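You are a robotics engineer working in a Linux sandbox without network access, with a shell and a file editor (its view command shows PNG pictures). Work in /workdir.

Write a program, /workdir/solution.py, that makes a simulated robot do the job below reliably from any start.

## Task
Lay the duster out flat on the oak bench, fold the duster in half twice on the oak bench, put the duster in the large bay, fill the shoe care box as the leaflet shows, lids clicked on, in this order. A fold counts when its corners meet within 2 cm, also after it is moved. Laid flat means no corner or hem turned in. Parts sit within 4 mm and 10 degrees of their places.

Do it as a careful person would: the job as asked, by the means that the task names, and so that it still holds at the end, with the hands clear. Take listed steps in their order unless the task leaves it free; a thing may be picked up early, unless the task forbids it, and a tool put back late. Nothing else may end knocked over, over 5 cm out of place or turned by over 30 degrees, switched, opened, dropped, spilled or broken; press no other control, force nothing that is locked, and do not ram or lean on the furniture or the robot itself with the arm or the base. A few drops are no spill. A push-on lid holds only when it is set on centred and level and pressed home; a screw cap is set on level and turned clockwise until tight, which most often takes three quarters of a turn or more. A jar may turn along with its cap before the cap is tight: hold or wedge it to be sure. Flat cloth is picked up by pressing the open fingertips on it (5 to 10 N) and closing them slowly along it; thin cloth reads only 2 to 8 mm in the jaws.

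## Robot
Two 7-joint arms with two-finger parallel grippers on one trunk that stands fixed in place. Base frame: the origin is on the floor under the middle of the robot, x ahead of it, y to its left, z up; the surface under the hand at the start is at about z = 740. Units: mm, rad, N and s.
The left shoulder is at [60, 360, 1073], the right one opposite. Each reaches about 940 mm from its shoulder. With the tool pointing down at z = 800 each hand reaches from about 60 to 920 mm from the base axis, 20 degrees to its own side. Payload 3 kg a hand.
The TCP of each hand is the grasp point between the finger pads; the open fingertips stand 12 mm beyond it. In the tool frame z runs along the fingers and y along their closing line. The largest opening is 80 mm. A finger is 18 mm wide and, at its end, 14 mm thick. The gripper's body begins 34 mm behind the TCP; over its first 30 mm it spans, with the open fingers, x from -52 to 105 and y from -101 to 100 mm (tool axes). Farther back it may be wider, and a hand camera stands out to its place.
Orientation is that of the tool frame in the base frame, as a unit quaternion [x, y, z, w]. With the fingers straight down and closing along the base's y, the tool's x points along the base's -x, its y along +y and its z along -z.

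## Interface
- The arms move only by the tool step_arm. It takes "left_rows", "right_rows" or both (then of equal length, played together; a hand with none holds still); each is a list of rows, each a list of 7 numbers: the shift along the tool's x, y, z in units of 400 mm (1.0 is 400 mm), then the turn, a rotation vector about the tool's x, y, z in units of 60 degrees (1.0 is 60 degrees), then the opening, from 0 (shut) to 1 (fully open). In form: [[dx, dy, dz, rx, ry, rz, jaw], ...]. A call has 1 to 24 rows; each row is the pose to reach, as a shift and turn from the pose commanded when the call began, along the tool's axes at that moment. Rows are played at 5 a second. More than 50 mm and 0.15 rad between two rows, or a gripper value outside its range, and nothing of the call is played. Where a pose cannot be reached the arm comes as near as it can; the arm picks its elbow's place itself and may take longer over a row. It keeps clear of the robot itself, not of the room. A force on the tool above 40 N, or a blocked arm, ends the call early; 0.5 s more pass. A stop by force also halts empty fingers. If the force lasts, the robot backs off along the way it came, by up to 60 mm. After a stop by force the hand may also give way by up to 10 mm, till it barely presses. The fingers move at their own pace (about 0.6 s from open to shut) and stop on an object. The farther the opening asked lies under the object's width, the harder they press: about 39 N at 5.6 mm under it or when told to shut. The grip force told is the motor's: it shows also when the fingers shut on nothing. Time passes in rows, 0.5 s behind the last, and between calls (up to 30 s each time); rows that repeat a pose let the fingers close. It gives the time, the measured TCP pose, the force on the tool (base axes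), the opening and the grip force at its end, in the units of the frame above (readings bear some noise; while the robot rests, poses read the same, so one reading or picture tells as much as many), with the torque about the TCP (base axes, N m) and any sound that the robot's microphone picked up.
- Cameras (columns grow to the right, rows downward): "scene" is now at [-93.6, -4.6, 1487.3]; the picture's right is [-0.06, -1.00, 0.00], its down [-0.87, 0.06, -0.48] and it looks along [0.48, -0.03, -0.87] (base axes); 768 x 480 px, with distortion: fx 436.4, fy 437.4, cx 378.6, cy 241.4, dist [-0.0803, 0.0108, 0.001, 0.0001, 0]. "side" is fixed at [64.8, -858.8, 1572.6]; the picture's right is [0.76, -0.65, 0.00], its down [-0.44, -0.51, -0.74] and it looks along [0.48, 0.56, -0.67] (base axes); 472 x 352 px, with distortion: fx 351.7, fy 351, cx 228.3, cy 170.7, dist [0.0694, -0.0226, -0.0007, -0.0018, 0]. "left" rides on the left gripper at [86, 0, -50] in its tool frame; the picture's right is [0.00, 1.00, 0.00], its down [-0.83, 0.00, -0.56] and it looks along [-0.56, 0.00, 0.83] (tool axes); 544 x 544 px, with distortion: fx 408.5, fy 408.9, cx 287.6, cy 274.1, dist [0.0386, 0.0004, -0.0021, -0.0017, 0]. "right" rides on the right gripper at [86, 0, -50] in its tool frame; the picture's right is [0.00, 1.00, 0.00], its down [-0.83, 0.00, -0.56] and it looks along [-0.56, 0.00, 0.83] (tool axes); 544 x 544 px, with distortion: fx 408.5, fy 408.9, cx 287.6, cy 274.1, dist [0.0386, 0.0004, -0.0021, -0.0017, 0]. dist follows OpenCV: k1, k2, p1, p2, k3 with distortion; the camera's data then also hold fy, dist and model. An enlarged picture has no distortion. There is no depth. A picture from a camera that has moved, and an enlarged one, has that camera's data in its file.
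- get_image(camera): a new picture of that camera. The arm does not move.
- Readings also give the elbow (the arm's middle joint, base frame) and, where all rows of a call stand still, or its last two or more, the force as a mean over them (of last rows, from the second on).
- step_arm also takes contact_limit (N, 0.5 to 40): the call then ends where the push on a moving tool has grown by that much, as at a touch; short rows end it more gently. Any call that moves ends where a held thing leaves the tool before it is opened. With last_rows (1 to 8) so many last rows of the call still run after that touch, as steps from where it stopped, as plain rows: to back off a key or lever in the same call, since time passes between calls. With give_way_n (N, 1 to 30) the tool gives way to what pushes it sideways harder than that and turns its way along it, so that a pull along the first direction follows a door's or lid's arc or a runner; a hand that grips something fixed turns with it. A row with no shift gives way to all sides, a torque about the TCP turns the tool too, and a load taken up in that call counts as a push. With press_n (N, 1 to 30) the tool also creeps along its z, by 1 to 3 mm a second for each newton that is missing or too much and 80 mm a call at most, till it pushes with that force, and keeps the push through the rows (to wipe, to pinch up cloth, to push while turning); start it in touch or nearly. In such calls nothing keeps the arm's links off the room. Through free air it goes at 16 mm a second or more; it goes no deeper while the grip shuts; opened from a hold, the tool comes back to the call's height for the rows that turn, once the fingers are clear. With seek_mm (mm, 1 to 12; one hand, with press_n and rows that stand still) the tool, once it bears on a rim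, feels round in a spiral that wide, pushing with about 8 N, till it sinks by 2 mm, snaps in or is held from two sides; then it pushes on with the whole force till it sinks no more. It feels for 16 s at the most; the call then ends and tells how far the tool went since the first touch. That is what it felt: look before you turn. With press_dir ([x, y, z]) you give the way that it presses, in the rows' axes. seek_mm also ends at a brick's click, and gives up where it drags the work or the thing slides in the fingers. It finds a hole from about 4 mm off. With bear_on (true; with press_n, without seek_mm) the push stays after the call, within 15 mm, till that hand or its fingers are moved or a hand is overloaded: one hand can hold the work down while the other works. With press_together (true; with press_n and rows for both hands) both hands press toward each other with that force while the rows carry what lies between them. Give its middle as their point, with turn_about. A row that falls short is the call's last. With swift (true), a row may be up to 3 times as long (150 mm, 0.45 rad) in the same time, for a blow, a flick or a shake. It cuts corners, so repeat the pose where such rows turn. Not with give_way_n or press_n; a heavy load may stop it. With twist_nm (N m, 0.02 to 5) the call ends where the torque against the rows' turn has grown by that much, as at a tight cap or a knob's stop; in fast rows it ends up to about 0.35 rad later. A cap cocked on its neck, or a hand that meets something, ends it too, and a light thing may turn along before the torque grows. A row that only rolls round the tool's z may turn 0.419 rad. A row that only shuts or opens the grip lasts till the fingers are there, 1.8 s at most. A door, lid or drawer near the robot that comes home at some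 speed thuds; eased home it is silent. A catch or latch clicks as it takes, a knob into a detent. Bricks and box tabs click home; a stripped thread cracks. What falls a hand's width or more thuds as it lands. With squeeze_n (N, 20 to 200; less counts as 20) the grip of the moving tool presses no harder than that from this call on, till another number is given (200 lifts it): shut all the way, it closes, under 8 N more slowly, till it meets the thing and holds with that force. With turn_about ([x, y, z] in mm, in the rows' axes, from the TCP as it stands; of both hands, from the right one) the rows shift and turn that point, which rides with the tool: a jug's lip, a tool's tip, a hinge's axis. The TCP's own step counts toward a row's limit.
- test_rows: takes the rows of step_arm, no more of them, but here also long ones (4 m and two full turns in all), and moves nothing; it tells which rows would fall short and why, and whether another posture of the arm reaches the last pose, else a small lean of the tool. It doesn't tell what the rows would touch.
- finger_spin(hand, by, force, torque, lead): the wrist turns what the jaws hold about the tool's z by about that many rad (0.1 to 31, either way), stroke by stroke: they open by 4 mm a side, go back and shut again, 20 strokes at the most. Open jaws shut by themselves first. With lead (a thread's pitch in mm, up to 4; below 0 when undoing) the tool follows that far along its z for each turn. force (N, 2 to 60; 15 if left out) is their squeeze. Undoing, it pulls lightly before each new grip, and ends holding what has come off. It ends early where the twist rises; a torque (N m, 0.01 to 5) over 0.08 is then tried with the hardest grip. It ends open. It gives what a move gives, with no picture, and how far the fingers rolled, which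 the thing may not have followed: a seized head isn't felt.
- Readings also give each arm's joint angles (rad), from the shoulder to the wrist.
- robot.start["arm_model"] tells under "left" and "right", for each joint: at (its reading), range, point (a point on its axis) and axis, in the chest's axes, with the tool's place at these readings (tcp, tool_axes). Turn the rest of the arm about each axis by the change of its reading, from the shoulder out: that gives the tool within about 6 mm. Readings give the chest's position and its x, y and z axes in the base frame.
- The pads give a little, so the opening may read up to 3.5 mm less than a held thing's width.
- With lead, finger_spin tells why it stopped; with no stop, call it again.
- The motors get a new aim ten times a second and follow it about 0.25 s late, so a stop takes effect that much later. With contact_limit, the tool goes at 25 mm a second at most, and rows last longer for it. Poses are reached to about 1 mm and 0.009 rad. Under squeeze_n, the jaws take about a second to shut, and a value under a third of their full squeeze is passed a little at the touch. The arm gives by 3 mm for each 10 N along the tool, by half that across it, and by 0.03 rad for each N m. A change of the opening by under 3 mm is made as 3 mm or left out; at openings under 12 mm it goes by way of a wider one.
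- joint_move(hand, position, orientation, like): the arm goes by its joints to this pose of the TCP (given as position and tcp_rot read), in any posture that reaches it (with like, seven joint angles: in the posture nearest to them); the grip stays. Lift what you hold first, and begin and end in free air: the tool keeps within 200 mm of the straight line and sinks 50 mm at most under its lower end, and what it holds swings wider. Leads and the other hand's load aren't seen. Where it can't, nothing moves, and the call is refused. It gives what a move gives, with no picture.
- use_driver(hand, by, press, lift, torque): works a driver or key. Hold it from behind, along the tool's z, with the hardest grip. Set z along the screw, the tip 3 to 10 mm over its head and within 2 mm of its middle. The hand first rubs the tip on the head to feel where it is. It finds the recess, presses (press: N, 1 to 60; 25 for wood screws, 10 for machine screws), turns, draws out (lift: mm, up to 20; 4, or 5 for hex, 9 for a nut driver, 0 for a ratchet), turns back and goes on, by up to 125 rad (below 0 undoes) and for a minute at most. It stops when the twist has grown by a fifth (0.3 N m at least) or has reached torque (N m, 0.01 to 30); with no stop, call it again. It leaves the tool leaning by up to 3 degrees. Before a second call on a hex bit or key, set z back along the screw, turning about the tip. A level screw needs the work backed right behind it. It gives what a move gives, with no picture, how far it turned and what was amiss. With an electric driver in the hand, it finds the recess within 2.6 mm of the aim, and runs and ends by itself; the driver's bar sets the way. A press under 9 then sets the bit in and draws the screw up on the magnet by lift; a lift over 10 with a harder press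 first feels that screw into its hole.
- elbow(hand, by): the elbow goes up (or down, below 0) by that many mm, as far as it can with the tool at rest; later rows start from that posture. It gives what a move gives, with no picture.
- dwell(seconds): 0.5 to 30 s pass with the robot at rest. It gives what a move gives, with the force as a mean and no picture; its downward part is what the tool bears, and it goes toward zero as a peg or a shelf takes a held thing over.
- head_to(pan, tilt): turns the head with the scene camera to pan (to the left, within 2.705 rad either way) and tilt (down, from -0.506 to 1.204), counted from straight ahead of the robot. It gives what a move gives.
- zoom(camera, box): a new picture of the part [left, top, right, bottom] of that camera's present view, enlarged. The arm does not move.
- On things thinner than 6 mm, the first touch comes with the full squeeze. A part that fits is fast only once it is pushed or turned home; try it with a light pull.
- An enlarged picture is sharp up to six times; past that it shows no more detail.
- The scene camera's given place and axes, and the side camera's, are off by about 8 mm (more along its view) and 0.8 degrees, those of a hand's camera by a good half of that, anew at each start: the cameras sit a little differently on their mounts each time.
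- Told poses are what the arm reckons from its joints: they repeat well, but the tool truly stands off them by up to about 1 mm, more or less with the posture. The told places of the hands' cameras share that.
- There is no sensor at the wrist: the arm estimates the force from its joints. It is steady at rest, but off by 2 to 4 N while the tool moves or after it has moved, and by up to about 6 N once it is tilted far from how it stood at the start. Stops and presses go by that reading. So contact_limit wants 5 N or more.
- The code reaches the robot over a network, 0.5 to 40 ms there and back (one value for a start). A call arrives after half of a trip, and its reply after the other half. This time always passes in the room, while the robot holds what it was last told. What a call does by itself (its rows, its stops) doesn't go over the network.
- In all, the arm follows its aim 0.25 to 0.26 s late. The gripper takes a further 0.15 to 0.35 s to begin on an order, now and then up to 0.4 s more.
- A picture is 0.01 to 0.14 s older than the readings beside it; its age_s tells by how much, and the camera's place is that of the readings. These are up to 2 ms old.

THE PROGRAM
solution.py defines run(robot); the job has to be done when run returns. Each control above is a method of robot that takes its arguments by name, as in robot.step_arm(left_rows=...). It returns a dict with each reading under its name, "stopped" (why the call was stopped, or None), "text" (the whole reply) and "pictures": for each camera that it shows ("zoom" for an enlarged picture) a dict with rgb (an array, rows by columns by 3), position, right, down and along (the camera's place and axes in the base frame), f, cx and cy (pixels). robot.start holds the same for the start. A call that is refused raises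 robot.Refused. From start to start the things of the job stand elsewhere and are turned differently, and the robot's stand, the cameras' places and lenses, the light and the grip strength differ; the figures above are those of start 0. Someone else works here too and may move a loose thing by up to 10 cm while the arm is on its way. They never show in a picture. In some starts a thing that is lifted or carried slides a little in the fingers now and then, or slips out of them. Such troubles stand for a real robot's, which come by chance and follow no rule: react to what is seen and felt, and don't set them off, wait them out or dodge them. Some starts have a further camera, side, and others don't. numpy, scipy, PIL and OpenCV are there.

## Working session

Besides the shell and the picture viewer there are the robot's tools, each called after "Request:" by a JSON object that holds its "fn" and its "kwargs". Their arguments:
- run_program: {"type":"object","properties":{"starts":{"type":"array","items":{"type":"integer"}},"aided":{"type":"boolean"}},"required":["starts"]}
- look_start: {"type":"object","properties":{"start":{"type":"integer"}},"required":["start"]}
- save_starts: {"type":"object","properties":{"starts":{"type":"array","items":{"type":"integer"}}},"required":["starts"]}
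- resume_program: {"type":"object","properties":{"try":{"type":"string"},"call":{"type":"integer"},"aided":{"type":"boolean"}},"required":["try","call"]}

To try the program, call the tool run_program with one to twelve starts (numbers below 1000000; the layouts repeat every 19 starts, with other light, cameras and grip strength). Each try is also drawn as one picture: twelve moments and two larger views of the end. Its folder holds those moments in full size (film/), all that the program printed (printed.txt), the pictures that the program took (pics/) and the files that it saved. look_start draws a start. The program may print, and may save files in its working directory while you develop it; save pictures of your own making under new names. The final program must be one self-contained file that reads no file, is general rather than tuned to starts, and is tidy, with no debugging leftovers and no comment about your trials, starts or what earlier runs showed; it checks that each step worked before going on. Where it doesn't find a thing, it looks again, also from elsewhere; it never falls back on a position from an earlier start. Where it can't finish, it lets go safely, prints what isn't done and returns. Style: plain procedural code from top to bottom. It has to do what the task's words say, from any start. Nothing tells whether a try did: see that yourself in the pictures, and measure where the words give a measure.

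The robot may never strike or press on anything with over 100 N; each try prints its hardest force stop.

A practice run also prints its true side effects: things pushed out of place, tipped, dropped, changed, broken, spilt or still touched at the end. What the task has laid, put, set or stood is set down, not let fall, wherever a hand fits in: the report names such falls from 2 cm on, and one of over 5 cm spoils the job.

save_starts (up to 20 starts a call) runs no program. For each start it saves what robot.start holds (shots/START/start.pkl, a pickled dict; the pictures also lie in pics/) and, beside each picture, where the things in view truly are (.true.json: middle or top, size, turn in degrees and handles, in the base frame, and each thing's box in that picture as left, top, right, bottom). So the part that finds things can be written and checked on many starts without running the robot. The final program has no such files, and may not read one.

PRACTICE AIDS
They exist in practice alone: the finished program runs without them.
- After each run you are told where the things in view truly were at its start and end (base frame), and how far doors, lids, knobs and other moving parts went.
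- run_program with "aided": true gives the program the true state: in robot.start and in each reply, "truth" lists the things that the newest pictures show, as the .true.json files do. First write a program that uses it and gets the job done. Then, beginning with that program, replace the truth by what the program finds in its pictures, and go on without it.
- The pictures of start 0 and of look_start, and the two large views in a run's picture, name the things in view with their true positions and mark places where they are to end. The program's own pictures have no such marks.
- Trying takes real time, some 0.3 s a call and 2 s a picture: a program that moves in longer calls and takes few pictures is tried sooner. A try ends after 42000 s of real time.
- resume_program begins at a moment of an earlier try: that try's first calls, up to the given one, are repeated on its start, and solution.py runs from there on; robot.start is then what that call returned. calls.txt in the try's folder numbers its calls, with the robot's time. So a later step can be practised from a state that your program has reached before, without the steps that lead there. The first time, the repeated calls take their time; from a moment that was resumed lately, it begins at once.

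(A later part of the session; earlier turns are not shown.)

```bash
cd /workdir; cat src/b_see.py src/c_find.py
```

```text
# ---------------------------------------------------------------- pictures and edge models

def aligned(pic, mount):
    """A picture with its camera's place corrected by a shift and a turn along the camera's own axes."""
    axes = np.array([pic['right'], pic['down'], pic['along']], float).T
    return dict(pic, at=pic['position'] + axes @ mount[:3], axes=axes @ Rot.from_rotvec(mount[3:]).as_matrix())


def picture(camera):
    return aligned(now.robot.get_image(camera=camera)['pictures'][camera], now.mount[camera])


def close_up(centre, radius):
    """The head camera's enlarged view of a round patch of the bench."""
    height, width = now.view['rgb'].shape[:2]
    uv = project(now.view, np.vstack([ring(radius, BENCH + z, *centre[:2])[:, :3] for z in (0, 60)]))
    size = np.array([width, height])
    half = size * min(0.5, (np.ptp(uv, axis=0) / size).max() / 2)
    middle = np.clip((uv.min(0) + uv.max(0)) / 2, half, size - half)
    reply = now.robot.zoom(camera='scene', box=np.r_[middle - half, middle + half].tolist())
    return aligned(reply['pictures']['zoom'], now.mount['scene'])


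def views(centre, radius):
    """Pictures of a patch of the bench: from the head, again with the free hands aside, then from one of them."""
    yield close_up(centre, radius)
    free = [hand for hand in HANDS if now.jaw[hand] > 0]
    park(*free)
    yield close_up(centre, 1.4 * radius)
    hand = min(free, key=lambda hand: apart(SHOULDER[hand], centre))
    travel({hand: [(at(centre, BENCH + 330), facing(0, -25), None)]})
    yield picture(hand)


def project(pic, points):
    c = (np.asarray(points) - pic['at']) @ pic['axes']
    depth = np.maximum(c[..., 2], 1.0)
    x, y = np.clip(c[..., 0] / depth, -1.5, 1.5), np.clip(c[..., 1] / depth, -1.5, 1.5)
    if 'dist' in pic:
        k1, k2, p1, p2, k3 = pic['dist']
        r2 = x * x + y * y
        k = 1 + r2 * (k1 + r2 * (k2 + r2 * k3))
        x, y = x * k + 2 * p1 * x * y + p2 * (r2 + 2 * x * x), y * k + p1 * (r2 + 2 * y * y) + 2 * p2 * x * y
    return np.stack([pic['f'] * x + pic['cx'], pic.get('fy', pic['f']) * y + pic['cy']], -1)


def sample(image, uv):
    uv = np.asarray(uv, np.float32)
    flat = uv.reshape(-1, 2)
    values = cv2.remap(image, np.pad(flat, ((0, -len(flat) % 1024), (0, 0))).reshape(-1, 1024, 2), None,
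                       cv2.INTER_LINEAR)
    return values.reshape(-1, *image.shape[2:])[:len(flat)].reshape(uv.shape[:-1] + image.shape[2:])


def tones(rgb):
    """Brightness, redness and yellowness on a log scale."""
    red, green, blue = np.moveaxis(np.log(rgb.astype(np.float32) + 8), -1, 0)
    return np.stack([green, red - green, green - blue], -1)


def tones_at(pic, points):
    """The tones at points in the room, counted from those of the oak in the same picture."""
    if 'oak' not in pic:
        t = tones(pic['rgb'][::3, ::3]).reshape(-1, 3)
        oak = ((t > [4.2, 0.02, 0.08]) & (t < [5.5, 0.36, 0.42])).all(1)
        pic['oak'] = np.median(t[oak] if oak.any() else t, axis=0)
    return tones(sample(pic['rgb'], project(pic, points))) - pic['oak']


def plane(x0, x1, y0, y1, z, step):
    """Points of a level plane, in rows of equal x."""
    return np.stack(np.meshgrid(np.arange(x0, x1, step), np.arange(y0, y1, step), [z], indexing='ij'), -1)[:, :, 0]


def in_view(pic, points, margin=0):
    uv = project(pic, points)
    return ((uv >= margin) & (uv < np.array(pic['rgb'].shape[1::-1]) - 1 - margin)).all(-1)


def pixels_per_mm(pic, p):
    return pic['f'] / np.linalg.norm(np.asarray(p)[:3] - pic['at'])


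def edge_field(pic, blur):
    """Squared colour gradients of a picture: their mean over all directions, and how they vary with it."""
    blur = round(blur, 1)
    if blur not in pic:
        image = cv2.GaussianBlur(np.log(pic['rgb'].astype(np.float32) + 25), (0, 0), blur)
        gx, gy = (cv2.Sobel(image, -1, i, 1 - i, ksize=1) * blur for i in (1, 0))
        pic[blur] = np.dstack([v.mean(2) / 2 for v in (gx * gx + gy * gy, gx * gx - gy * gy, 2 * gx * gy)])
    return pic[blur]


def ring(radius, z, x=0.0, y=0.0, n=32):
    """A model's round edge: rows of a point and the edge's direction there."""
    a = np.arange(n) * 2 * np.pi / n
    return np.stack([x + radius * np.cos(a), y + radius * np.sin(a), z + 0 * a, -np.sin(a), np.cos(a), 0 * a], 1)


def stroke(p, q, n):
    """A model's straight edge."""
    p, way = np.array(p, float), np.subtract(q, p)
    return np.array([[*(p + way * (i + 0.5) / n), *(way / np.linalg.norm(way))] for i in range(n)])


def frame(x0, x1, y0, y1, z, n):
    corners = [(x0, y0, z), (x1, y0, z), (x1, y1, z), (x0, y1, z)]
    return np.vstack([stroke(corners[i - 1], corners[i], n) for i in range(4)])


def edge_strength(pic, model, poses, blur):
    """The picture's gradient across and along the model's edges, at each point and for each pose."""
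    points = placed(model[:, :3], poses)
    uv = project(pic, points)
    tu, tv = np.moveaxis(project(pic, points + placed(model[:, 3:], poses, 0)) - uv, -1, 0)
    mean, straight, slanted = np.moveaxis(sample(edge_field(pic, blur), uv), -1, 0)
    along = (straight * (tu * tu - tv * tv) + 2 * slanted * tu * tv) / (tu * tu + tv * tv + 1e-9)
    return np.sqrt(np.maximum(mean - along, 0)), np.sqrt(np.maximum(mean + along, 0))


def agreement(pic, model, poses, blur):
    """For each pose, about the share of the model's edges that the picture shows."""
    flat = np.reshape(poses, (-1, 4))
    scores = []
    for some in np.array_split(flat, len(flat) * len(model) // 100000 + 1):
        across, along = edge_strength(pic, model, some, blur)
        scores.append(((across - along) / (across + along + 0.03)).mean(-1))
    return np.concatenate(scores).reshape(np.shape(poses)[:-1])


def fit(pic, model, pose, reach):
    """The model's best pose within reach of a guess, and its agreement."""
    k = pixels_per_mm(pic, pose)
    steps = np.array([1, 1, 1.5, 57 / np.hypot(model[:, 0], model[:, 1]).max()]) * max(1.0, 1 / k)
    poses = grid(pose, reach, steps).reshape(-1, 4)
    pose = poses[agreement(pic, model, poses, max(1.0, 0.6 * k)).argmax()]
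    for _ in range(4):
        poses = grid(pose, steps * np.sign(reach), steps / 2).reshape(-1, 4)
        pose = poses[np.sqrt(edge_strength(pic, model, poses, max(1.0, 0.3 * k))[0]).mean(-1).argmax()]
        steps = steps / 2
    return pose, float(agreement(pic, model, pose, max(1.0, 0.4 * k)))


# ---------------------------------------------------------------- the things

# The box in its own frame: x runs from the large bay to the trough, z counts from the bench.
WELLS = np.array([[72, y, 16] for y in (66, 0, -66)], float)
HOLES = np.array([[134, y, 36] for y in (83, -83)], float)
TROUGH = np.array([134, 0, 8], float)
BAY = np.array([-62, 0, 8], float)
TRAY, TRAY_FLOOR = (240, 300), 5
BOX_RIM = frame(-160, 160, -105, 105, 36, 40)
WELL = ring(26.6, 0)
HOLE = np.vstack([ring(16.8, 0), ring(7.4, 0)])

# A part's pose is that of the middle of its top. The fingers open to 'jaw', reach 'depth' down from the top and
# shut on 'width'. 'carried' and 'seated' are the top's height over the bench on its way and in the box.
# A part looks the same after a turn by 'period'. A fallen dauber's pose is that of its head, facing from its stem.
PARTS = {
    'tin': SimpleNamespace(height=21, width=51, jaw=63, depth=10, carried=67, seated=29, period=0,
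                           edges=np.vstack([ring(23.3, 0), ring(25.1, 0)])),
    'lid': SimpleNamespace(height=10, width=55, jaw=67, depth=8, carried=64, seated=31.5, period=0,
                           edges=np.vstack([ring(18.3, 0), ring(21, 0), ring(27.3, 0)])),
    'brush': SimpleNamespace(height=37, width=38, jaw=52, depth=13, carried=83, seated=45, period=180, edges=np.vstack(
        [stroke((-53, y, -3), (53, y, -3), 20) for y in (-18.5, 18.5)]
        + [stroke((x, -13, -3), (x, 13, -3), 12) for x in (-59, 59)])),
    'dauber': SimpleNamespace(height=90, width=26, jaw=42, depth=22, carried=136, seated=98, period=0, edges=np.vstack(
        [ring(13.2, 0)] + [stroke((0, y, -2), (0, y, -10), 4) for y in (-13.3, 13.3)]
        + [stroke((0, y, -21), (0, y, -28), 4) for y in (-13.1, 13.1)]
        + [stroke((0, y, -44), (0, y, -60), 8) for y in (-6.8, 6.8)])),
    'fallen dauber': SimpleNamespace(height=26, width=26, jaw=42, depth=20, carried=72, period=360, edges=np.vstack(
        [stroke((8, y, -13), (-19, y, -14), 8) for y in (-13.4, 13.4)]
        + [stroke((-26, y, -15), (-77, y, -19), 12) for y in (-7.2, 7.2)]
        + [stroke((x, -6, -0.7), (x, 6, -0.7), 4) for x in (10, -9)])),
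}


def from_box(points):
    """Points in the box's own frame."""
    return placed(np.reshape(points, (-1, 3)) - now.box[:3], [0, 0, 0, -now.box[3]]).reshape(np.shape(points))


def home(name):
    """The pose in the box that a part of a kind and a colour is to have."""
    kind, colour = name
    place = TROUGH if kind == 'brush' else (now.holes if kind == 'dauber' else now.wells)[colour]
    return np.r_[placed(at(place, PARTS[kind].seated), now.box)[0], now.box[3] + 90]


def box_marks():
    """The round edges that the box shows as it is filled by now, each with its place in the box."""
    wells = {tuple(p[:2]): (WELL, p) for p in WELLS}
    for kind, colour in now.stowed:
        if kind in ('tin', 'lid'):
            p = now.wells[colour]
            wells[tuple(p[:2])] = (PARTS[kind].edges, at(p, PARTS[kind].seated))
    return list(wells.values()) + [(HOLE, p) for p in HOLES]


def box_edges():
    return np.vstack([model + [*p, 0, 0, 0] for model, p in box_marks()])


def floor_at(p):
    """How high above the bench a part at this place stands."""
    if (np.abs(from_box(p[:3]))[:2] < [160, 105]).all():
        return WELLS[0, 2]
    return TRAY_FLOOR * (cv2.pointPolygonTest(now.tray[:, :2].astype(np.float32), (float(p[0]), float(p[1])), False) > 0)


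def at_height(pic, pose, z):
    """The pose at another height that looks the same from the camera."""
    return np.r_[pose[:3] + (pose[:3] - pic['at']) * (z - pose[2]) / (pose[2] - pic['at'][2]), pose[3]]


def brush_likeness(pic, poses):
    """How much the picture shows a wooden back over black bristles at each pose."""
    back = tones_at(pic, placed(plane(-48, 49, -8, 9, 0, 16).reshape(-1, 3), poses))
    sides = frame(-50, 50, -13, 13, -29, 5)
    points = placed(sides[:, :3], poses)
    shown = np.maximum((placed(np.cross(sides[:, 3:], UP), poses, 0) * (pic['at'] - points)).sum(-1), 0) ** 2
    black = (shown * (tones_at(pic, points)[..., 0] < -1.2)).sum(-1) / (shown.sum(-1) + 1e-6)
    return black * ((back[..., 0] > -0.9) & (back[..., 1] > -0.08)).mean(-1)


def fallen_likeness(pic, poses):
    """How much the picture shows a black or cream head on a wooden stem at each pose."""
    head = tones_at(pic, placed(plane(-4, 7, -6, 7, -1, 4).reshape(-1, 3), poses))
    stem = tones_at(pic, placed(stroke((-24, 0, -8), (-76, 0, -12), 8)[:, :3], poses))
    return (head[..., 1] + 0.5 * head[..., 2] < -0.13).mean(-1) * (stem[..., 1] + 0.5 * stem[..., 2] > -0.05).mean(-1)


def spot(pic, kind, centre, reach, floor):
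    """Likely poses of a kind of part that stands on a floor near a place, best first, with their agreement."""
    part, k = PARTS[kind], pixels_per_mm(pic, centre)
    step = 3.0 if part.period else 2.0
    poses = grid([*centre[:2], BENCH + floor + part.height, 0], [reach, reach, 0, part.period / 2], [step, step, 1, 6])[:, :, 0]
    if kind == 'dauber':
        poses[..., 3] = np.degrees(np.arctan2(poses[..., 1] - pic['at'][1], poses[..., 0] - pic['at'][0]))
    scores = agreement(pic, part.edges[::2], poses, max(1.0, 0.45 * step * k))
    if part.period:
        likely = scores >= np.partition(scores.ravel(), -20000)[-20000]
        scores[likely] *= (brush_likeness if kind == 'brush' else fallen_likeness)(pic, poses[likely])
        scores[~likely] = 0
    best = np.argwhere(scores == ndimage.maximum_filter(scores, (5, 5, 5)))
    fits = [fit(pic, part.edges, poses[tuple(i)], (2, 2, 0, min(4, part.period)))
            for i in sorted(best, key=lambda i: -scores[tuple(i)])[:12] if scores[tuple(i)] >= 0.6 * scores.max()]
    found = []
    for pose, score in sorted(fits, key=lambda f: -f[1]):
        if kind == 'tin' and fit(pic, PARTS['lid'].edges, at_height(pic, pose, pose[2] - 11), (6, 6, 0, 0))[1] > score:
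            continue
        if all(apart(pose, other) > 0.8 * part.width for other, _ in found):
            found.append((pose, score))
    return found


def spot_box(pic, centre, reach):
    """The box's pose, from its three wells and two holes, and its agreement."""
    blur = max(1.0, pixels_per_mm(pic, centre))
    places = grid([*centre[:2], BENCH, 0], [reach, reach, 0, 0], [2, 2, 1, 1])[:, :, 0, 0]
    maps = [(agreement(pic, model[::len(model) // 32], places + [0, 0, p[2], 0], blur).astype(np.float32), p)
            for model, p in box_marks()]
    best = (-np.inf, None)
    for yaw in range(-180, 180, 2):
        total = 0
        for scores, p in maps:
            dx, dy, _ = placed(p - WELLS[1], [0, 0, 0, yaw])[0] / 2
            total = total + cv2.warpAffine(scores, np.float32([[1, 0, -dy], [0, 1, -dx]]), scores.shape[::-1])
        if total.max() > best[0]:
            best = (total.max(), np.r_[places.reshape(-1, 4)[total.argmax(), :3] - WELLS[1, 0] * unit(yaw), yaw])
    return fit(pic, box_edges(), best[1], (5, 5, 0, 2))


def find_box():
    """Notes anew where the box stands, unless that is where it stood."""
    for pic in views(now.box, 260):
        box, score = fit(pic, box_edges(), now.box, (4, 4, 0, 2))
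        if score < 0.5:
            note_keep('b', pic)
            box, score = max((box, score), spot_box(pic, now.box, 220), key=lambda found: found[1])
        if score < 0.55 or apart(box, now.box) > 2: note('box?', box - now.box, score)
        if score > 0.35:
            now.box = box if apart(box, now.box) > 3 or abs(box[3] - now.box[3]) > 1.5 else now.box
            return
    raise Stuck('the box is not in sight')


def shade(pic, pose, radius):
    """The tones of a round patch of a thing's top."""
    return np.median(tones_at(pic, placed(np.vstack([ring(radius, 0), ring(radius / 2, 0)])[:, :3], pose)), axis=0)


def colour_names(shades):
    """Names for two or three things of one kind, of which one is black, one cream and the third brown."""
    order = list(range(len(shades)))
    names = {order.pop(int(np.argmax([s[1] for s in shades]))): 'brown'} if len(shades) == 3 else {}
    names.update(zip(sorted(order, key=lambda i: shades[i][0]), ('black', 'cream')))
    return [names[i] for i in range(len(shades))]


def colour_of(pic, kind, pose):
    bright, red, yellow = shade(pic, pose, 0.3 * PARTS[kind].width)
    return 'brown' if kind == 'brush' or red + 0.5 * yellow > -0.13 else 'cream' if bright > 0.22 else 'black'


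def largest_patch(mask):
    labels, count = ndimage.label(mask)
    return labels == 1 + np.bincount(labels.ravel(), minlength=count + 2)[1:].argmax()


def find_tray():
    """Points along the rim of the green tray."""
    points = plane(300, 950, -50, 750, BENCH + 10, 2)
    bright, red, yellow = np.moveaxis(ndimage.median_filter(tones_at(now.view, points), (3, 3, 1)), -1, 0)
    greens = [largest_patch(ndimage.binary_opening((red < -least) & (yellow - red > least / 2) & (bright > -1.2)))
              for least in (0.15, 0.11, 0.08, 0.05)]
    shapes = [cv2.minAreaRect(points[green][:, :2].astype(np.float32)) for green in greens if green.sum() > 3500]
    if not shapes:
        raise Stuck('the tray is not in sight')
    (x, y), (a, b), yaw = min(shapes, key=lambda shape: np.abs(np.sort(shape[1]) - TRAY).sum())
    return placed(frame(2 - a / 2, a / 2 - 2, 2 - b / 2, b / 2 - 2, 12, 50)[:, :3], [x, y, BENCH, yaw])


def find_edge():
    """How far ahead the bench begins: where the oak ends on the way from the tray to the robot."""
    points = plane(120, now.tray[:, 0].mean(), -220, 160, BENCH, 2)
    bright, red, yellow = np.moveaxis(tones_at(now.view, points), -1, 0)
    oak = ((bright > -0.45) & (red > -0.1) & (yellow > -0.2)).mean(1)
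    rise = np.convolve(oak, np.r_[np.ones(5), -np.ones(5)] / 5, 'valid')
    edges = np.flatnonzero((rise > 0.5) & (rise == ndimage.maximum_filter1d(rise, 11)))
    if not len(edges):
        raise Stuck("the bench's edge is not in sight")
    return points[edges[-1] + 5, 0, 0]


def find_leaflet():
    """The front of the white leaflet's foot, half way along it."""
    points = plane(now.edge + 280, now.edge + 700, -560, 460, BENCH, 2)
    bright, red, yellow = np.moveaxis(ndimage.median_filter(tones_at(now.view, points), (3, 3, 1)), -1, 0)
    white = (bright > -0.7) & (red + yellow < -0.2) & (yellow - red < 0.04)
    white = largest_patch(ndimage.binary_opening(ndimage.binary_closing(white, iterations=2), iterations=3))
    columns = np.flatnonzero(white.sum(0) > 10)
    if len(columns) < 100:
        raise Stuck('the leaflet is not in sight')
    foot = points[white.argmax(0)[columns], columns]
    return np.array([np.percentile(foot[:, 0], 10) - 2, foot[:, 1].mean(), BENCH])


def solve_mount(pics, marks, seen, loose):
    """The camera's mount, and the marks' places (trusted to 'loose' mm), that best explain where they were seen."""
    def misses(x):
        moved = marks + x[6:].reshape(-1, 3)
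        cameras = [aligned(pic, x[:6]) for pic in pics]
        errors = [(project(cameras[i], moved[j]) - uv) / pixels_per_mm(cameras[i], moved[j]) for i, j, uv in seen]
        return np.r_[np.ravel(errors) / 0.2, x[:3] / 8, x[3:6] / 0.015, (moved - marks).ravel() / np.tile([loose, loose, 0.3], len(marks))]

    scale = np.r_[1, 1, 1, 0.003, 0.003, 0.003, np.ones(marks.size)]
    result = least_squares(misses, np.zeros(6 + marks.size), loss='soft_l1', x_scale=scale)
    note('mount', result.x[:3], np.degrees(result.x[3:6]) * 10, len(seen), 'err', 20 * np.abs(result.fun[:2 * len(seen)]).mean())
    return result.x[:6], marks + result.x[6:].reshape(-1, 3)


def sightings(pics, marks, models, reach, least=0.5):
    """(picture, mark, pixel) for each round mark that a picture shows near where it is expected."""
    seen = []
    for i, pic in enumerate(pics):
        for j, (mark, model) in enumerate(zip(marks, models)):
            if in_view(pic, model[:, :3] + mark).mean() > 0.8:
                pose, score = fit(pic, model, np.r_[mark, 0], (reach, reach, 0, 0))
                if score > least:
                    seen.append((i, j, project(pic, pose[:3])))
    return seen


def calibrate(hand, pics, marks, models):
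    """Sets a hand camera's mount from its views of round marks, and gives the marks' true places."""
    shifts = grid([0, 0, 0, 0], [50, 50, 0, 0], [2, 2, 1, 1]).reshape(-1, 4)
    whole = np.vstack([model[::2] + [*mark, 0, 0, 0] for mark, model in zip(marks, models)])
    marks = marks + shifts[agreement(pics[0], whole, shifts, 2.0).argmax(), :3]
    for reach, least in ((16, 0.27), (5, 0.4), (2, 0.5)):
        seen = sightings([aligned(pic, now.mount[hand]) for pic in pics], marks, models, reach, least)
        if len({i for i, _, _ in seen}) < 3 or len(seen) < 10:
            raise Stuck('the %s camera does not show enough to be calibrated' % hand)
        now.mount[hand], marks = solve_mount(pics, marks, seen, 10)
    return marks


def find_parts(pic, kind, count, centre):
    found = spot(pic, kind, centre, 190, TRAY_FLOOR)
    note('spot', kind, [int(100 * s) for _, s in found[:count + 1]])
    if len(found) < count or found[count - 1][1] < 0.35:
        raise Stuck('not every %s is in sight' % kind)
    return [pose for pose, _ in found[:count]]


def look_at_bench():
    """Notes anew where the tray, the leaflet and the box stand."""
    now.view = picture('scene')
    now.tray, now.leaflet = find_tray(), find_leaflet()
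    find_box()


def find_part(name):
    """Looks all round the place where a part was last; a dauber may be found standing or fallen."""
    colour, last = name[1], now.parts.pop(name)
    kinds = ('dauber', 'fallen dauber') if 'dauber' in name[0] else name[:1]
    for pic in views(last, 210):
        found = [(score, kind, pose) for kind in kinds for pose, score in spot(pic, kind, last, 150, floor_at(last))
                 if score > (0.3 if kind == 'fallen dauber' else 0.47) and colour_of(pic, kind, pose) == colour]
        note('search', name, last, found, [truth(kind, pose) for _, kind, pose in found[:1]])
        note_keep('p', dict(pic, last=last, colour=colour))
        if found:
            _, kind, pose = max(found, key=lambda one: one[0])
            now.parts[kind, colour] = at_height(pic, pose, BENCH + floor_at(pose) + PARTS[kind].height)
            return
    raise Stuck('the %s %s is not in sight' % name[::-1])


def look_around():
    """Notes anew where everything stands that someone may have moved."""
    park(*HANDS)
    look_at_bench()
    pic = close_up(now.tray.mean(0), 200)
    for name, pose in list(now.parts.items()):
        pose, score = fit(pic, PARTS[name[0]].edges, pose, (2, 2, 0, 0))
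        if score < 0.47 or colour_of(pic, name[0], pose) != name[1]:
            note('doubt', name, score, shade(pic, pose, 10))
            find_part(name)


def survey(pan, tilt):
    """Calibrates the three cameras on the tins, the lids and the box, and notes where everything stands."""
    park(*HANDS)
    now.reading = now.robot.head_to(pan=pan, tilt=tilt)
    now.view = picture('scene')
    centre = find_tray().mean(0)
    views = [close_up(centre, 200), close_up([600, -370], 300)]
    rounds = find_parts(views[0], 'tin', 3, centre) + find_parts(views[0], 'lid', 3, centre)
    box, score = spot_box(views[1], [650, -370, BENCH], 260)
    note('box', box, score)
    if score < 0.35:
        raise Stuck('the box is not in sight')
    marks = {'left': np.array(rounds)[:, :3], 'right': placed(np.vstack([WELLS, HOLES]), box)}
    models = {'left': [PARTS['tin'].edges] * 3 + [PARTS['lid'].edges] * 3, 'right': [WELL] * 3 + [HOLE] * 2}
    rough = np.vstack([marks[hand] for hand in HANDS])

    # Turning each hand about its own upright axis, at two heights, shows where that axis lies in its pictures.
    pics = {hand: [] for hand in HANDS}
    for height, heading in ((270, 0), (270, -75), (145, -75), (145, 0), (145, 75), (270, 75)):
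        over = {'left': marks['left'].mean(0), 'right': marks['right'][1]}
        travel({hand: [(at(over[hand], BENCH + height), facing(heading), 80)] for hand in HANDS})
        for hand in HANDS:
            pics[hand].append(picture(hand))
    for hand in HANDS:
        marks[hand] = calibrate(hand, pics[hand], marks[hand], models[hand])
    park(*HANDS)
    seen = [(int(j >= 6), j, project(views[int(j >= 6)], mark)) for j, mark in enumerate(rough)]
    seen[6:] = [(1, 6 + j, uv) for _, j, uv in sightings(views[1:], rough[6:], models['right'], 2)]
    now.mount['scene'], _ = solve_mount(views, np.vstack([marks[hand] for hand in HANDS]), seen, 0.7)

    now.view = picture('scene')
    now.tray = find_tray()
    now.edge = find_edge()
    now.leaflet = find_leaflet()
    now.duster = np.array([now.edge + 200, now.leaflet[1], BENCH])
    shades = {hand: [] for hand in HANDS}
    for hand in HANDS:
        for j, mark in enumerate(marks[hand]):
            looks = [aligned(pic, now.mount[hand]) for pic in pics[hand][:2] + pics[hand][-1:]]
            shades[hand].append(min((shade(pic, np.r_[mark, 0], 14) for pic in looks if in_view(pic, mark, 30)),
                                    key=lambda s: s[0]))
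    yaw = bearing(marks['right'][3] - marks['right'][4]) - 90
    now.box = np.r_[at(marks['right'].mean(0) - placed(np.vstack([WELLS, HOLES]), [0, 0, 0, yaw]).mean(0), BENCH), yaw]
    now.wells = dict(zip(colour_names(shades['right'][:3]), WELLS))
    now.holes = dict(zip(colour_names(shades['right'][3:]), HOLES))
    now.parts = {}
    for kind, some in (('tin', slice(0, 3)), ('lid', slice(3, 6))):
        for colour, mark in zip(colour_names(shades['left'][some]), marks['left'][some]):
            now.parts[kind, colour] = np.r_[mark, 0]
    view = close_up(now.tray.mean(0), 200)
    now.parts['brush', 'brown'] = find_parts(view, 'brush', 1, now.tray.mean(0))[0]
    daubers = find_parts(view, 'dauber', 2, now.tray.mean(0))
    for colour, pose in zip(colour_names([shade(view, pose, 9) for pose in daubers]), daubers):
        now.parts['dauber', colour] = pose
    note('found', now.box, list(now.wells), list(now.holes), {k: v.round(1).tolist() for k, v in now.parts.items()})
```

```bash
cd /workdir; cat src/d_outline.py src/f_run.py dev/hook.py dev/y1.py dev/build.sh
```

```text
# ---------------------------------------------------------------- seeing the duster

DUSTER = 294.0  # the length of its hems


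def orange(pic, points):
    """Above zero where a point has the duster's colour: pinker than oak in its sheen, deeper in its folds."""
    bright, red, yellow = np.moveaxis(tones_at(pic, points), -1, 0)
    sheen = red - 0.2 * yellow + 0.25 * bright - 0.045
    deep = (red + 0.4 * yellow + 0.38 * np.maximum(bright, -1.0) - 0.25) / 3
    overexposed = np.where(bright + red + pic['oak'][:2].sum() > 5.53, (yellow - 0.1) / 2, -1)
    return np.where(in_view(pic, points), np.clip(np.max([sheen, deep, overexposed], axis=0), -0.06, 0.3), -0.06)


def behind_box(pic, points):
    rim_high = points + (pic['at'] - points) * (BENCH + 36 - points[..., 2:]) / (pic['at'][2] - points[..., 2:])
    return np.any([(np.abs(from_box(p))[..., :2] < [163, 108]).all(-1) for p in (points, rim_high)], axis=0)


def cloth_mask(pic, points, strict):
    """Where the duster shows. Strictly, a sharp edge has to part it from wood that is tinted by its light."""
    score = orange(pic, points)
    mask = ndimage.gaussian_filter(np.minimum(score, 0.06), 0.8) > 0
    if not strict or mask.sum() < 2500:
        return mask
    score = ndimage.gaussian_filter(score, 1.0)
    sure = ndimage.binary_erosion(score > 0.35 * np.percentile(score[mask], 70), iterations=2)
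    seeds = np.where(sure, 2, ndimage.binary_erosion(score < -0.01, border_value=1)).astype(np.int32)
    colours = cv2.GaussianBlur(tones_at(pic, points), (0, 0), 0.7) * [50, 260, 120] + [128, 60, 80]
    return cv2.watershed(np.clip(colours, 0, 255).astype(np.uint8), seeds) == 2


def outline(pic, centre, reach, z=2.0, strict=False, beside_box=True):
    """The duster's outline as it shows on a level plane: a point for each mm, anticlockwise; else None."""
    points = plane(centre[0] - reach, centre[0] + reach, centre[1] - reach, centre[1] + reach, BENCH + z, 1)
    disc = cv2.getStructuringElement(cv2.MORPH_ELLIPSE, (7, 7))
    mask = cloth_mask(pic, points, strict)
    mask[[0, -1]] = mask[:, [0, -1]] = False
    if beside_box:
        mask &= ~behind_box(pic, points)
    mask = ndimage.binary_fill_holes(cv2.morphologyEx(mask.astype(np.uint8), cv2.MORPH_CLOSE, disc)).astype(np.uint8)
    core = largest_patch(cv2.morphologyEx(mask, cv2.MORPH_OPEN, disc, iterations=3)).astype(np.uint8)
    if core.sum() < 2500:
        return None
    mask &= cv2.dilate(core, disc, iterations=5)
    rim = max(cv2.findContours(mask, cv2.RETR_EXTERNAL, cv2.CHAIN_APPROX_NONE)[0], key=len)[:, 0]
    rim = ndimage.gaussian_filter1d(points[rim[:, 1], rim[:, 0]], 1.0, axis=0, mode='wrap')
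    along = np.r_[0, np.cumsum(np.linalg.norm(np.diff(rim, axis=0), axis=1))]
    return np.stack([np.interp(np.arange(along[-1]), along, v) for v in rim.T], 1)


def line_through(points):
    """A point and the direction of the straight line that most of the points follow, in their order."""
    dx, dy, x, y = cv2.fitLine(points[:, :2].astype(np.float32), cv2.DIST_L1, 0, 0.01, 0.001)[:, 0]
    way = np.array([dx, dy, 0.0])
    return np.array([x, y, points[0, 2]], float), way * np.sign(way @ (points[-1] - points[0]))


def crossing(a, b):
    (p, u), (q, v) = a, b
    return p + u * np.cross(q - p, v)[2] / np.cross(u, v)[2]


def hem(rim, p, way, begin, end, within=20):
    """The line that an outline follows near a stretch of the line from p along a bearing; else None."""
    along, across = (rim - p) @ unit(way), (rim - p) @ unit(way + 90)
    aligned_with = np.abs((np.roll(rim, -3, 0) - np.roll(rim, 3, 0)) @ unit(way)) > 4.5
    near = np.flatnonzero((along > begin) & (along < end) & (np.abs(across) < within) & aligned_with)
    return line_through(rim[near[np.argsort(along[near])]]) if len(near) > 0.45 * (end - begin) else None


def corner_seen(hand, p, ways, begin=10, end=70):
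    """Where two hems cross in a hand's picture that should leave p along these bearings; else None."""
    pic = picture(hand)
    note_keep(hand[0], pic)
    rim = outline(pic, p, 130, strict=True)
    if rim is None:
        return None
    rim = rim[in_view(pic, rim, 6)]
    close = rim[np.linalg.norm((rim - p)[:, :2], axis=1) < 60]
    if not len(close):
        return None
    p = close[(close @ (unit(ways[0]) + unit(ways[1]))).argmin()]
    lines = [hem(rim, p, way, begin, end, 24) for way in ways]
    if any(line is None for line in lines):
        return None
    p = crossing(*((line[0], unit(way)) for line, way in zip(lines, ways)))
    note_corner(hand, p)
    return p if in_view(pic, p, 14) else None


def tips(rim):
    """An outline's points that may be corners, with the bearings of their hems and how far from square they are."""
    ahead, behind = np.roll(rim, -14, 0) - rim, rim - np.roll(rim, 14, 0)
    bend = np.degrees(np.arctan2(np.cross(behind, ahead)[:, 2], (behind * ahead).sum(1)))
    found = []
    for i in np.flatnonzero((bend > 50) & (bend == ndimage.maximum_filter1d(bend, 25, mode='wrap'))):
        sides = [np.take(rim, i + way * np.arange(4, 26), 0, mode='wrap') for way in (1, -1)]
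        lines = [line_through(side) for side in sides]
        angle = wrap(bearing(lines[1][1]) - bearing(lines[0][1]), 180)
        if 35 < angle < 135 and apart(crossing(*lines), rim[i]) < 7:
            crooked = sum(np.abs(np.cross(side - p, way)[:, 2]).mean() for side, (p, way) in zip(sides, lines))
            found.append(SimpleNamespace(
                at=crossing(*lines), hems=[bearing(way) for _, way in lines], inward=bearing(lines[0][1]) + angle / 2,
                flaw=abs(angle - 90) / 15 + 2 * crooked + apart(crossing(*lines), rim[i]) / 2))
    return found


def sheet(rim, yaw=0.0):
    """An outline as four straight sides, anticlockwise from the near right corner for one who faces along yaw.

    Gives the corners, the sides' lengths and how far the outline strays from them; None if it has no such sides.
    """
    middle, size, turn = cv2.minAreaRect(rim[:, :2].astype(np.float32))
    yaw = wrap(turn, yaw, 90)
    size = np.array(size[::-1] if round((yaw - turn) / 90) % 2 else size)
    rough = placed(np.c_[size / 2 * [[-1, -1], [1, -1], [1, 1], [-1, 1]], np.zeros(4)], [*middle, rim[0, 2], yaw])
    lines = [hem(rim, rough[i], yaw + 90 * i, 0.12 * size[i % 2], 0.88 * size[i % 2]) for i in range(4)]
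    if any(line is None for line in lines):
        return None
    corners = np.array([crossing(lines[i - 1], lines[i]) for i in range(4)])
    inside = np.min([np.cross(way, rim - p)[:, 2] for p, way in lines], axis=0)
    return SimpleNamespace(
        corners=corners, middle=corners.mean(0), stray=float(np.abs(inside).max()),
        sides=np.array([apart(corners[i], corners[i - 3]) for i in range(4)]),
        yaw=yaw + np.mean([wrap(bearing(way) - yaw - 90 * i) for i, (_, way) in enumerate(lines)]))


def look_at_duster(z=2.0):
    """A picture and the duster's outline in it, looked for where it was last and then all round."""
    for pic, reach in zip(views(now.duster, 240), (240, 330, 330)):
        rim = outline(pic, now.duster, reach, z)
        note_keep('s', pic)
        if rim is not None and np.abs(rim - now.duster)[:, :2].max() < reach - 4:
            now.duster = (rim.min(0) + rim.max(0)) / 2
            return pic, rim
    raise Stuck('the duster is not in sight')


def folded_as(length, width, z, yaw=0.0):
    """The duster's four sides if it lies on the bench as a rectangle of about this size and height; else None."""
    look_at_bench()
    pic, rim = look_at_duster(z)
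    for rim in (rim, outline(pic, now.duster, 240, z, strict=True)):
        shape = None if rim is None else sheet(rim, yaw)
        note_sheet(shape)
        if shape and np.abs(shape.sides - [length, width] * 2).max() < 3 + 4 * z and shape.stray < 9 + 2 * z:
            return shape
    return None


def duster_in_bay():
    """Whether the duster shows as a small square within the bay's walls."""
    bay = placed(BAY, now.box)[0]
    for pic in views(bay, 240):
        rim = outline(pic, bay, 220, 16, strict=True, beside_box=False)
        note_keep('s', pic)
        if rim is not None:
            rim = from_box(rim) - BAY
            note('bay', _cloth(), rim.min(0)[:2], rim.max(0)[:2])
            if (np.abs(rim[:, :2]) < [102, 108]).all() and np.ptp(rim[:, :2], axis=0).min() > 115:
                return True
    return False


# ---------------------------------------------------------------- the job

def get_bearings():
    for pan, tilt in ((0.0, 0.9), (0.08, 0.85), (-0.08, 0.95)):
        now.mount = {camera: np.zeros(6) for camera in (*HANDS, 'scene')}
        try:
            return survey(pan, tilt)
        except Stuck as trouble:
            note('survey', trouble)
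            last = trouble
    raise last


def stand_clear():
    """Lowers what a hand still holds till it bears on something, lets go and takes the hands away."""
    for hand in HANDS:
        if now.jaw[hand] == 0 and opening(hand) > 0.6:
            move(hand, at(position(hand), BENCH + 25), step=5, contact_limit=6)
        stay([hand], 3, min(80, opening(hand) + 16))
    for hand in HANDS:
        move(hand, at(position(hand), max(position(hand)[2], BENCH + 200)))
        move(hand, [520, 380 * SIDE[hand], BENCH + 340], facing(0))


def run(robot):
    now.robot, now.reading, now.stowed, now.sideways = robot, robot.start, [], []
    now.turn, now.jaw = {hand: rotation(hand) for hand in HANDS}, {hand: opening(hand) for hand in HANDS}
    names = [(kind, colour) for kind in ('tin', 'lid') for colour in COLOURS]
    names += [('brush', 'brown'), ('dauber', 'cream'), ('dauber', 'black')]
    left_to_do = ['laying the duster flat', 'folding it', 'putting it in the bay'] + ['the %s %s' % name[::-1] for name in names]
    try:
        get_bearings()
        note('edge', now.edge, now.leaflet, work_place(), 'VARIANT', variant()); note_save()
        flat = spread_duster()
        left_to_do.pop(0); note_save()
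        packet = fold_twice(flat)
        left_to_do.pop(0); note_save()
        stow_duster(packet)
        left_to_do.pop(0); note_save()
        for name in names:
            note('=====', name)
            fill(name)
            left_to_do.pop(0); note_save()
        left_to_do += ['the %s %s' % name[::-1] for name in out_of_place()]
        left_to_do += [] if duster_in_bay() else ['putting the duster in the bay']
    except (Stuck, robot.Refused) as trouble:
        print('Stopped:', trouble)
    stand_clear()
    print('Not done: ' + ', '.join(left_to_do) if left_to_do else 'All done.')


import os, re, sys, time, json, pickle, traceback
_log = open('log.txt', 'w')
_t0 = time.time()
NAME = {'tin': 'polish tin', 'lid': 'polish lid', 'brush': 'shining brush', 'dauber': 'polish dauber', 'fallen dauber': 'polish dauber'}
def _fmt(x):
    if isinstance(x, np.ndarray): x = x.tolist()
    if isinstance(x, (float, np.floating)): return ('%.2f' if abs(x) < 1 else '%.1f') % x
    if isinstance(x, (list, tuple)): return '[' + ','.join(_fmt(v) for v in x) + ']'
    return str(x)
def note(*a):
    _log.write('%d|%.0f ' % (_dev.calls, _dev.time) + ' '.join(_fmt(x) for x in a) + '\n'); _log.flush()
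_dev = SimpleNamespace(calls=0, time=0, truth=[], pics=0)
def startno():
    m = re.search(r'start(\d+)', os.getcwd())
    return int(m.group(1)) if m else int(os.environ.get('MOCK', 0))
def true_things(name): return [x for x in _dev.truth if x['name'] == NAME.get(name, name)]
def truth(kind, near):
    t = true_things(kind)
    if not t: return ''
    t = min(t, key=lambda x: apart(x['centre'], near))
    return 'true-est ' + _fmt([t['centre'][0] - near[0], t['centre'][1] - near[1], t['foot_top_z'][1] - near[2]]) + ' tilt %s' % t['tilt']
def truth_box(pose, found):
    t = true_things('shoe care box')
    if not t: return ''
    p = placed(from_box(pose[:3]), [*t[0]['centre'][:2], BENCH, wrap(t[0]['yaw'] + 90, now.box[3], 180)])[0]
    return 'true-est ' + _fmt((p - found[:3])[:2])
class _Wrap:
    def __init__(s, robot): s._r = robot; s.start = robot.start; s.Refused = robot.Refused
    def __getattr__(s, name):
        def call(**kw):
            r = getattr(s._r, name)(**kw); _dev.calls += 1; _dev.time = r.get('time', _dev.time)
            if r.get('pictures'):
                _dev.pics += 1
                t = r.get('truth'); _dev.truth = (t['things'] if isinstance(t, dict) else t) or []
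            elif name != 'test_rows':
                extra = [l for l in r['text'].split('\n') if l and not l.startswith(('left_', 'right_', 'time', 'chest', 'head', 'left joints', 'right joints', 'stops so far')) and 'as much as was asked' not in l]
                if extra: note('  TEXT', ' / '.join(e[:230] for e in extra))
            return r
        return call
def note_save():
    pickle.dump({k: v for k, v in vars(now).items() if k not in ('robot', 'reading')}, open('state_%03d.pkl' % _dev.calls, 'wb'))
def _load(robot, f):
    vars(now).update(pickle.load(open('/workdir/runs/' + f, 'rb'))); now.robot, now.reading = robot, robot.start
def _begin(robot):
    now.robot, now.reading, now.stowed, now.sideways = robot, robot.start, [], []
    now.turn = {hand: rotation(hand) for hand in HANDS}; now.jaw = {hand: 80 for hand in HANDS}
    now.mount = {camera: np.zeros(6) for camera in ('left', 'right', 'scene')}
def note_keep(name, pic):
    d = {k: v for k, v in pic.items() if isinstance(k, str)}; d['truth'] = _dev.truth
    pickle.dump(d, open('my_%03d%s.pkl' % (_dev.calls, name), 'wb'))
def note_corner(tag, p):
    d = true_things('duster')
    if not d: return note('corner', tag, p)
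    c = np.array(d[0]['own_corners']); near = [i for i in range(4) if apart(c[i], p) < 40]
    note('corner', tag, p, 'true-est', ['c%d' % i + _fmt((c[i] - p).round().astype(int)) for i in near])
def _layers(d):
    c = np.array(d[0]['own_corners'], float)
    return c[[1, 2, 3, 0]]   # top, bottom, second, third
def _cloth():
    d = true_things('duster')
    if not d: return ''
    c = np.array(d[0]['own_corners']); pairs = [(i, j) for i in range(4) for j in range(i)]
    far = max(np.linalg.norm(c[i] - c[j]) for i, j in pairs); flat = max(apart(c[i], c[j]) for i, j in pairs); l = _layers(d)
    m = [1, -_dev.side, 1]
    if far < 80: return 'SPREAD %.0f/%.0f' % (far, flat) + _fmt((placed(l[:3] - l[3], [0, 0, 0, -_dev.yaw]) * m).round().astype(int)) + ' z%d' % l[3][2]
    if d[0]['lies_open'] < 0.6 and apart(c[0], c[1]) < 70: return 'FOLD1 L' + _fmt(placed(c[1] - c[0], [0, 0, 0, -_dev.yaw])[0].round().astype(int)) + ' R' + _fmt(placed(c[2] - c[3], [0, 0, 0, -_dev.yaw])[0].round().astype(int)) + _fmt(c[[0, 3], 2].astype(int))
    return 'OPEN %s ' % d[0]['lies_open'] + _fmt(c.astype(int))
_dev.yaw = 0; _dev.side = 1
def note_sheet(s):
    if s is not None: _dev.yaw = s.yaw
    note(_cloth(), s and (s.sides.round().astype(int), round(s.stray), round(s.yaw)))
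def note_cloth(tag):
    note_keep('d', close_up(now.duster, 240)); note(tag, _cloth())
def note_hand(hand, tag):
    note_keep(hand[0], picture(hand)); d = true_things('duster')
    if d:
        c = np.array(d[0]['own_corners']); p = at(position(hand), BENCH)
        c = _layers(d); note(tag, ['TB23'[i] + _fmt(((c[i] - p) * [-1, 1, 1]).round().astype(int)) for i in (0, 3, 2, 1) if apart(c[i], p) < 185])
def note_fold(tag, hand, p):
    note_keep(hand[0], picture(hand)); d = true_things('duster')
    if d:
        c = np.array(d[0]['own_corners']); i, j = (1, 0) if hand == 'left' else (2, 3)
        note('F', tag, hand, 'top', (c[i] - at(p, BENCH)).round().astype(int), 'bottom', (c[j] - at(p, BENCH)).round().astype(int))
def note_drop(hand, name, way):
    if (hand, *name) in _dev.drop:
        _dev.drop.remove((hand, *name)); p = at(position(hand), way[0][0][2]); share = 0.45 + 0.1 * (variant() % 5)
        a, b = p + (way[0][0] - p) * share, p + (way[0][0] - p) * (share + 0.2)
        go({hand: [(p, None, None), (a, None, None), (b, None, 40)]}, step=25); note('DROP', hand, name); way[:] = [(b, now.turn[hand], None)]
def note_aim(name, offset):
    if not _dev.truth: return
    note_keep('a', picture('right')); t, b = true_things(name[0]), true_things('shoe care box')
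    if not t or not b: return
    t = min(t, key=lambda x: np.linalg.norm(np.array(x['centre']) - position('right')))
    g = placed(from_box(home(name)[:3]), [*b[0]['centre'][:2], BENCH, wrap(b[0]['yaw'] + 90, now.box[3], 180)])[0]
    top = position('right') + rotation('right').apply(offset)
    note('AIM', name[0], placed([t['centre'][0] - g[0], t['centre'][1] - g[1], t['foot_top_z'][1] - top[2]], [0, 0, 0, -heading_of('right')])[0], 'tilt', t['tilt'], 'side', np.median(now.sideways or [0]))
_dev.drop = []
def variant(): return STARTS.index(startno()) if startno() in globals().get('STARTS', []) else 0
_run = globals().get('run')
def print(*a): note('PRINT', *a)
def run(robot):
    try: (globals().get('main') or _run)(_Wrap(robot))
    except Exception:
        note(traceback.format_exc())
    note('END real', time.time() - _t0)
STARTS = [437, 438, 439, 440, 441, 442, 443, 444, 446, 448, 449, 452]
def main(robot):
    try:
        note('clock', time.time() % 100000)
        _begin(robot); get_bearings()
        stow_duster(fold_twice(spread_duster()))
    except Stuck as e: note('PRINT Stopped', e)
#!/bin/bash
# usage: dev/build.sh [extra experiment file]
cd /workdir; cat src/[a-z]_*.py dev/hook.py $@ > solution.py; python3 -m py_compile solution.py && echo built
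```

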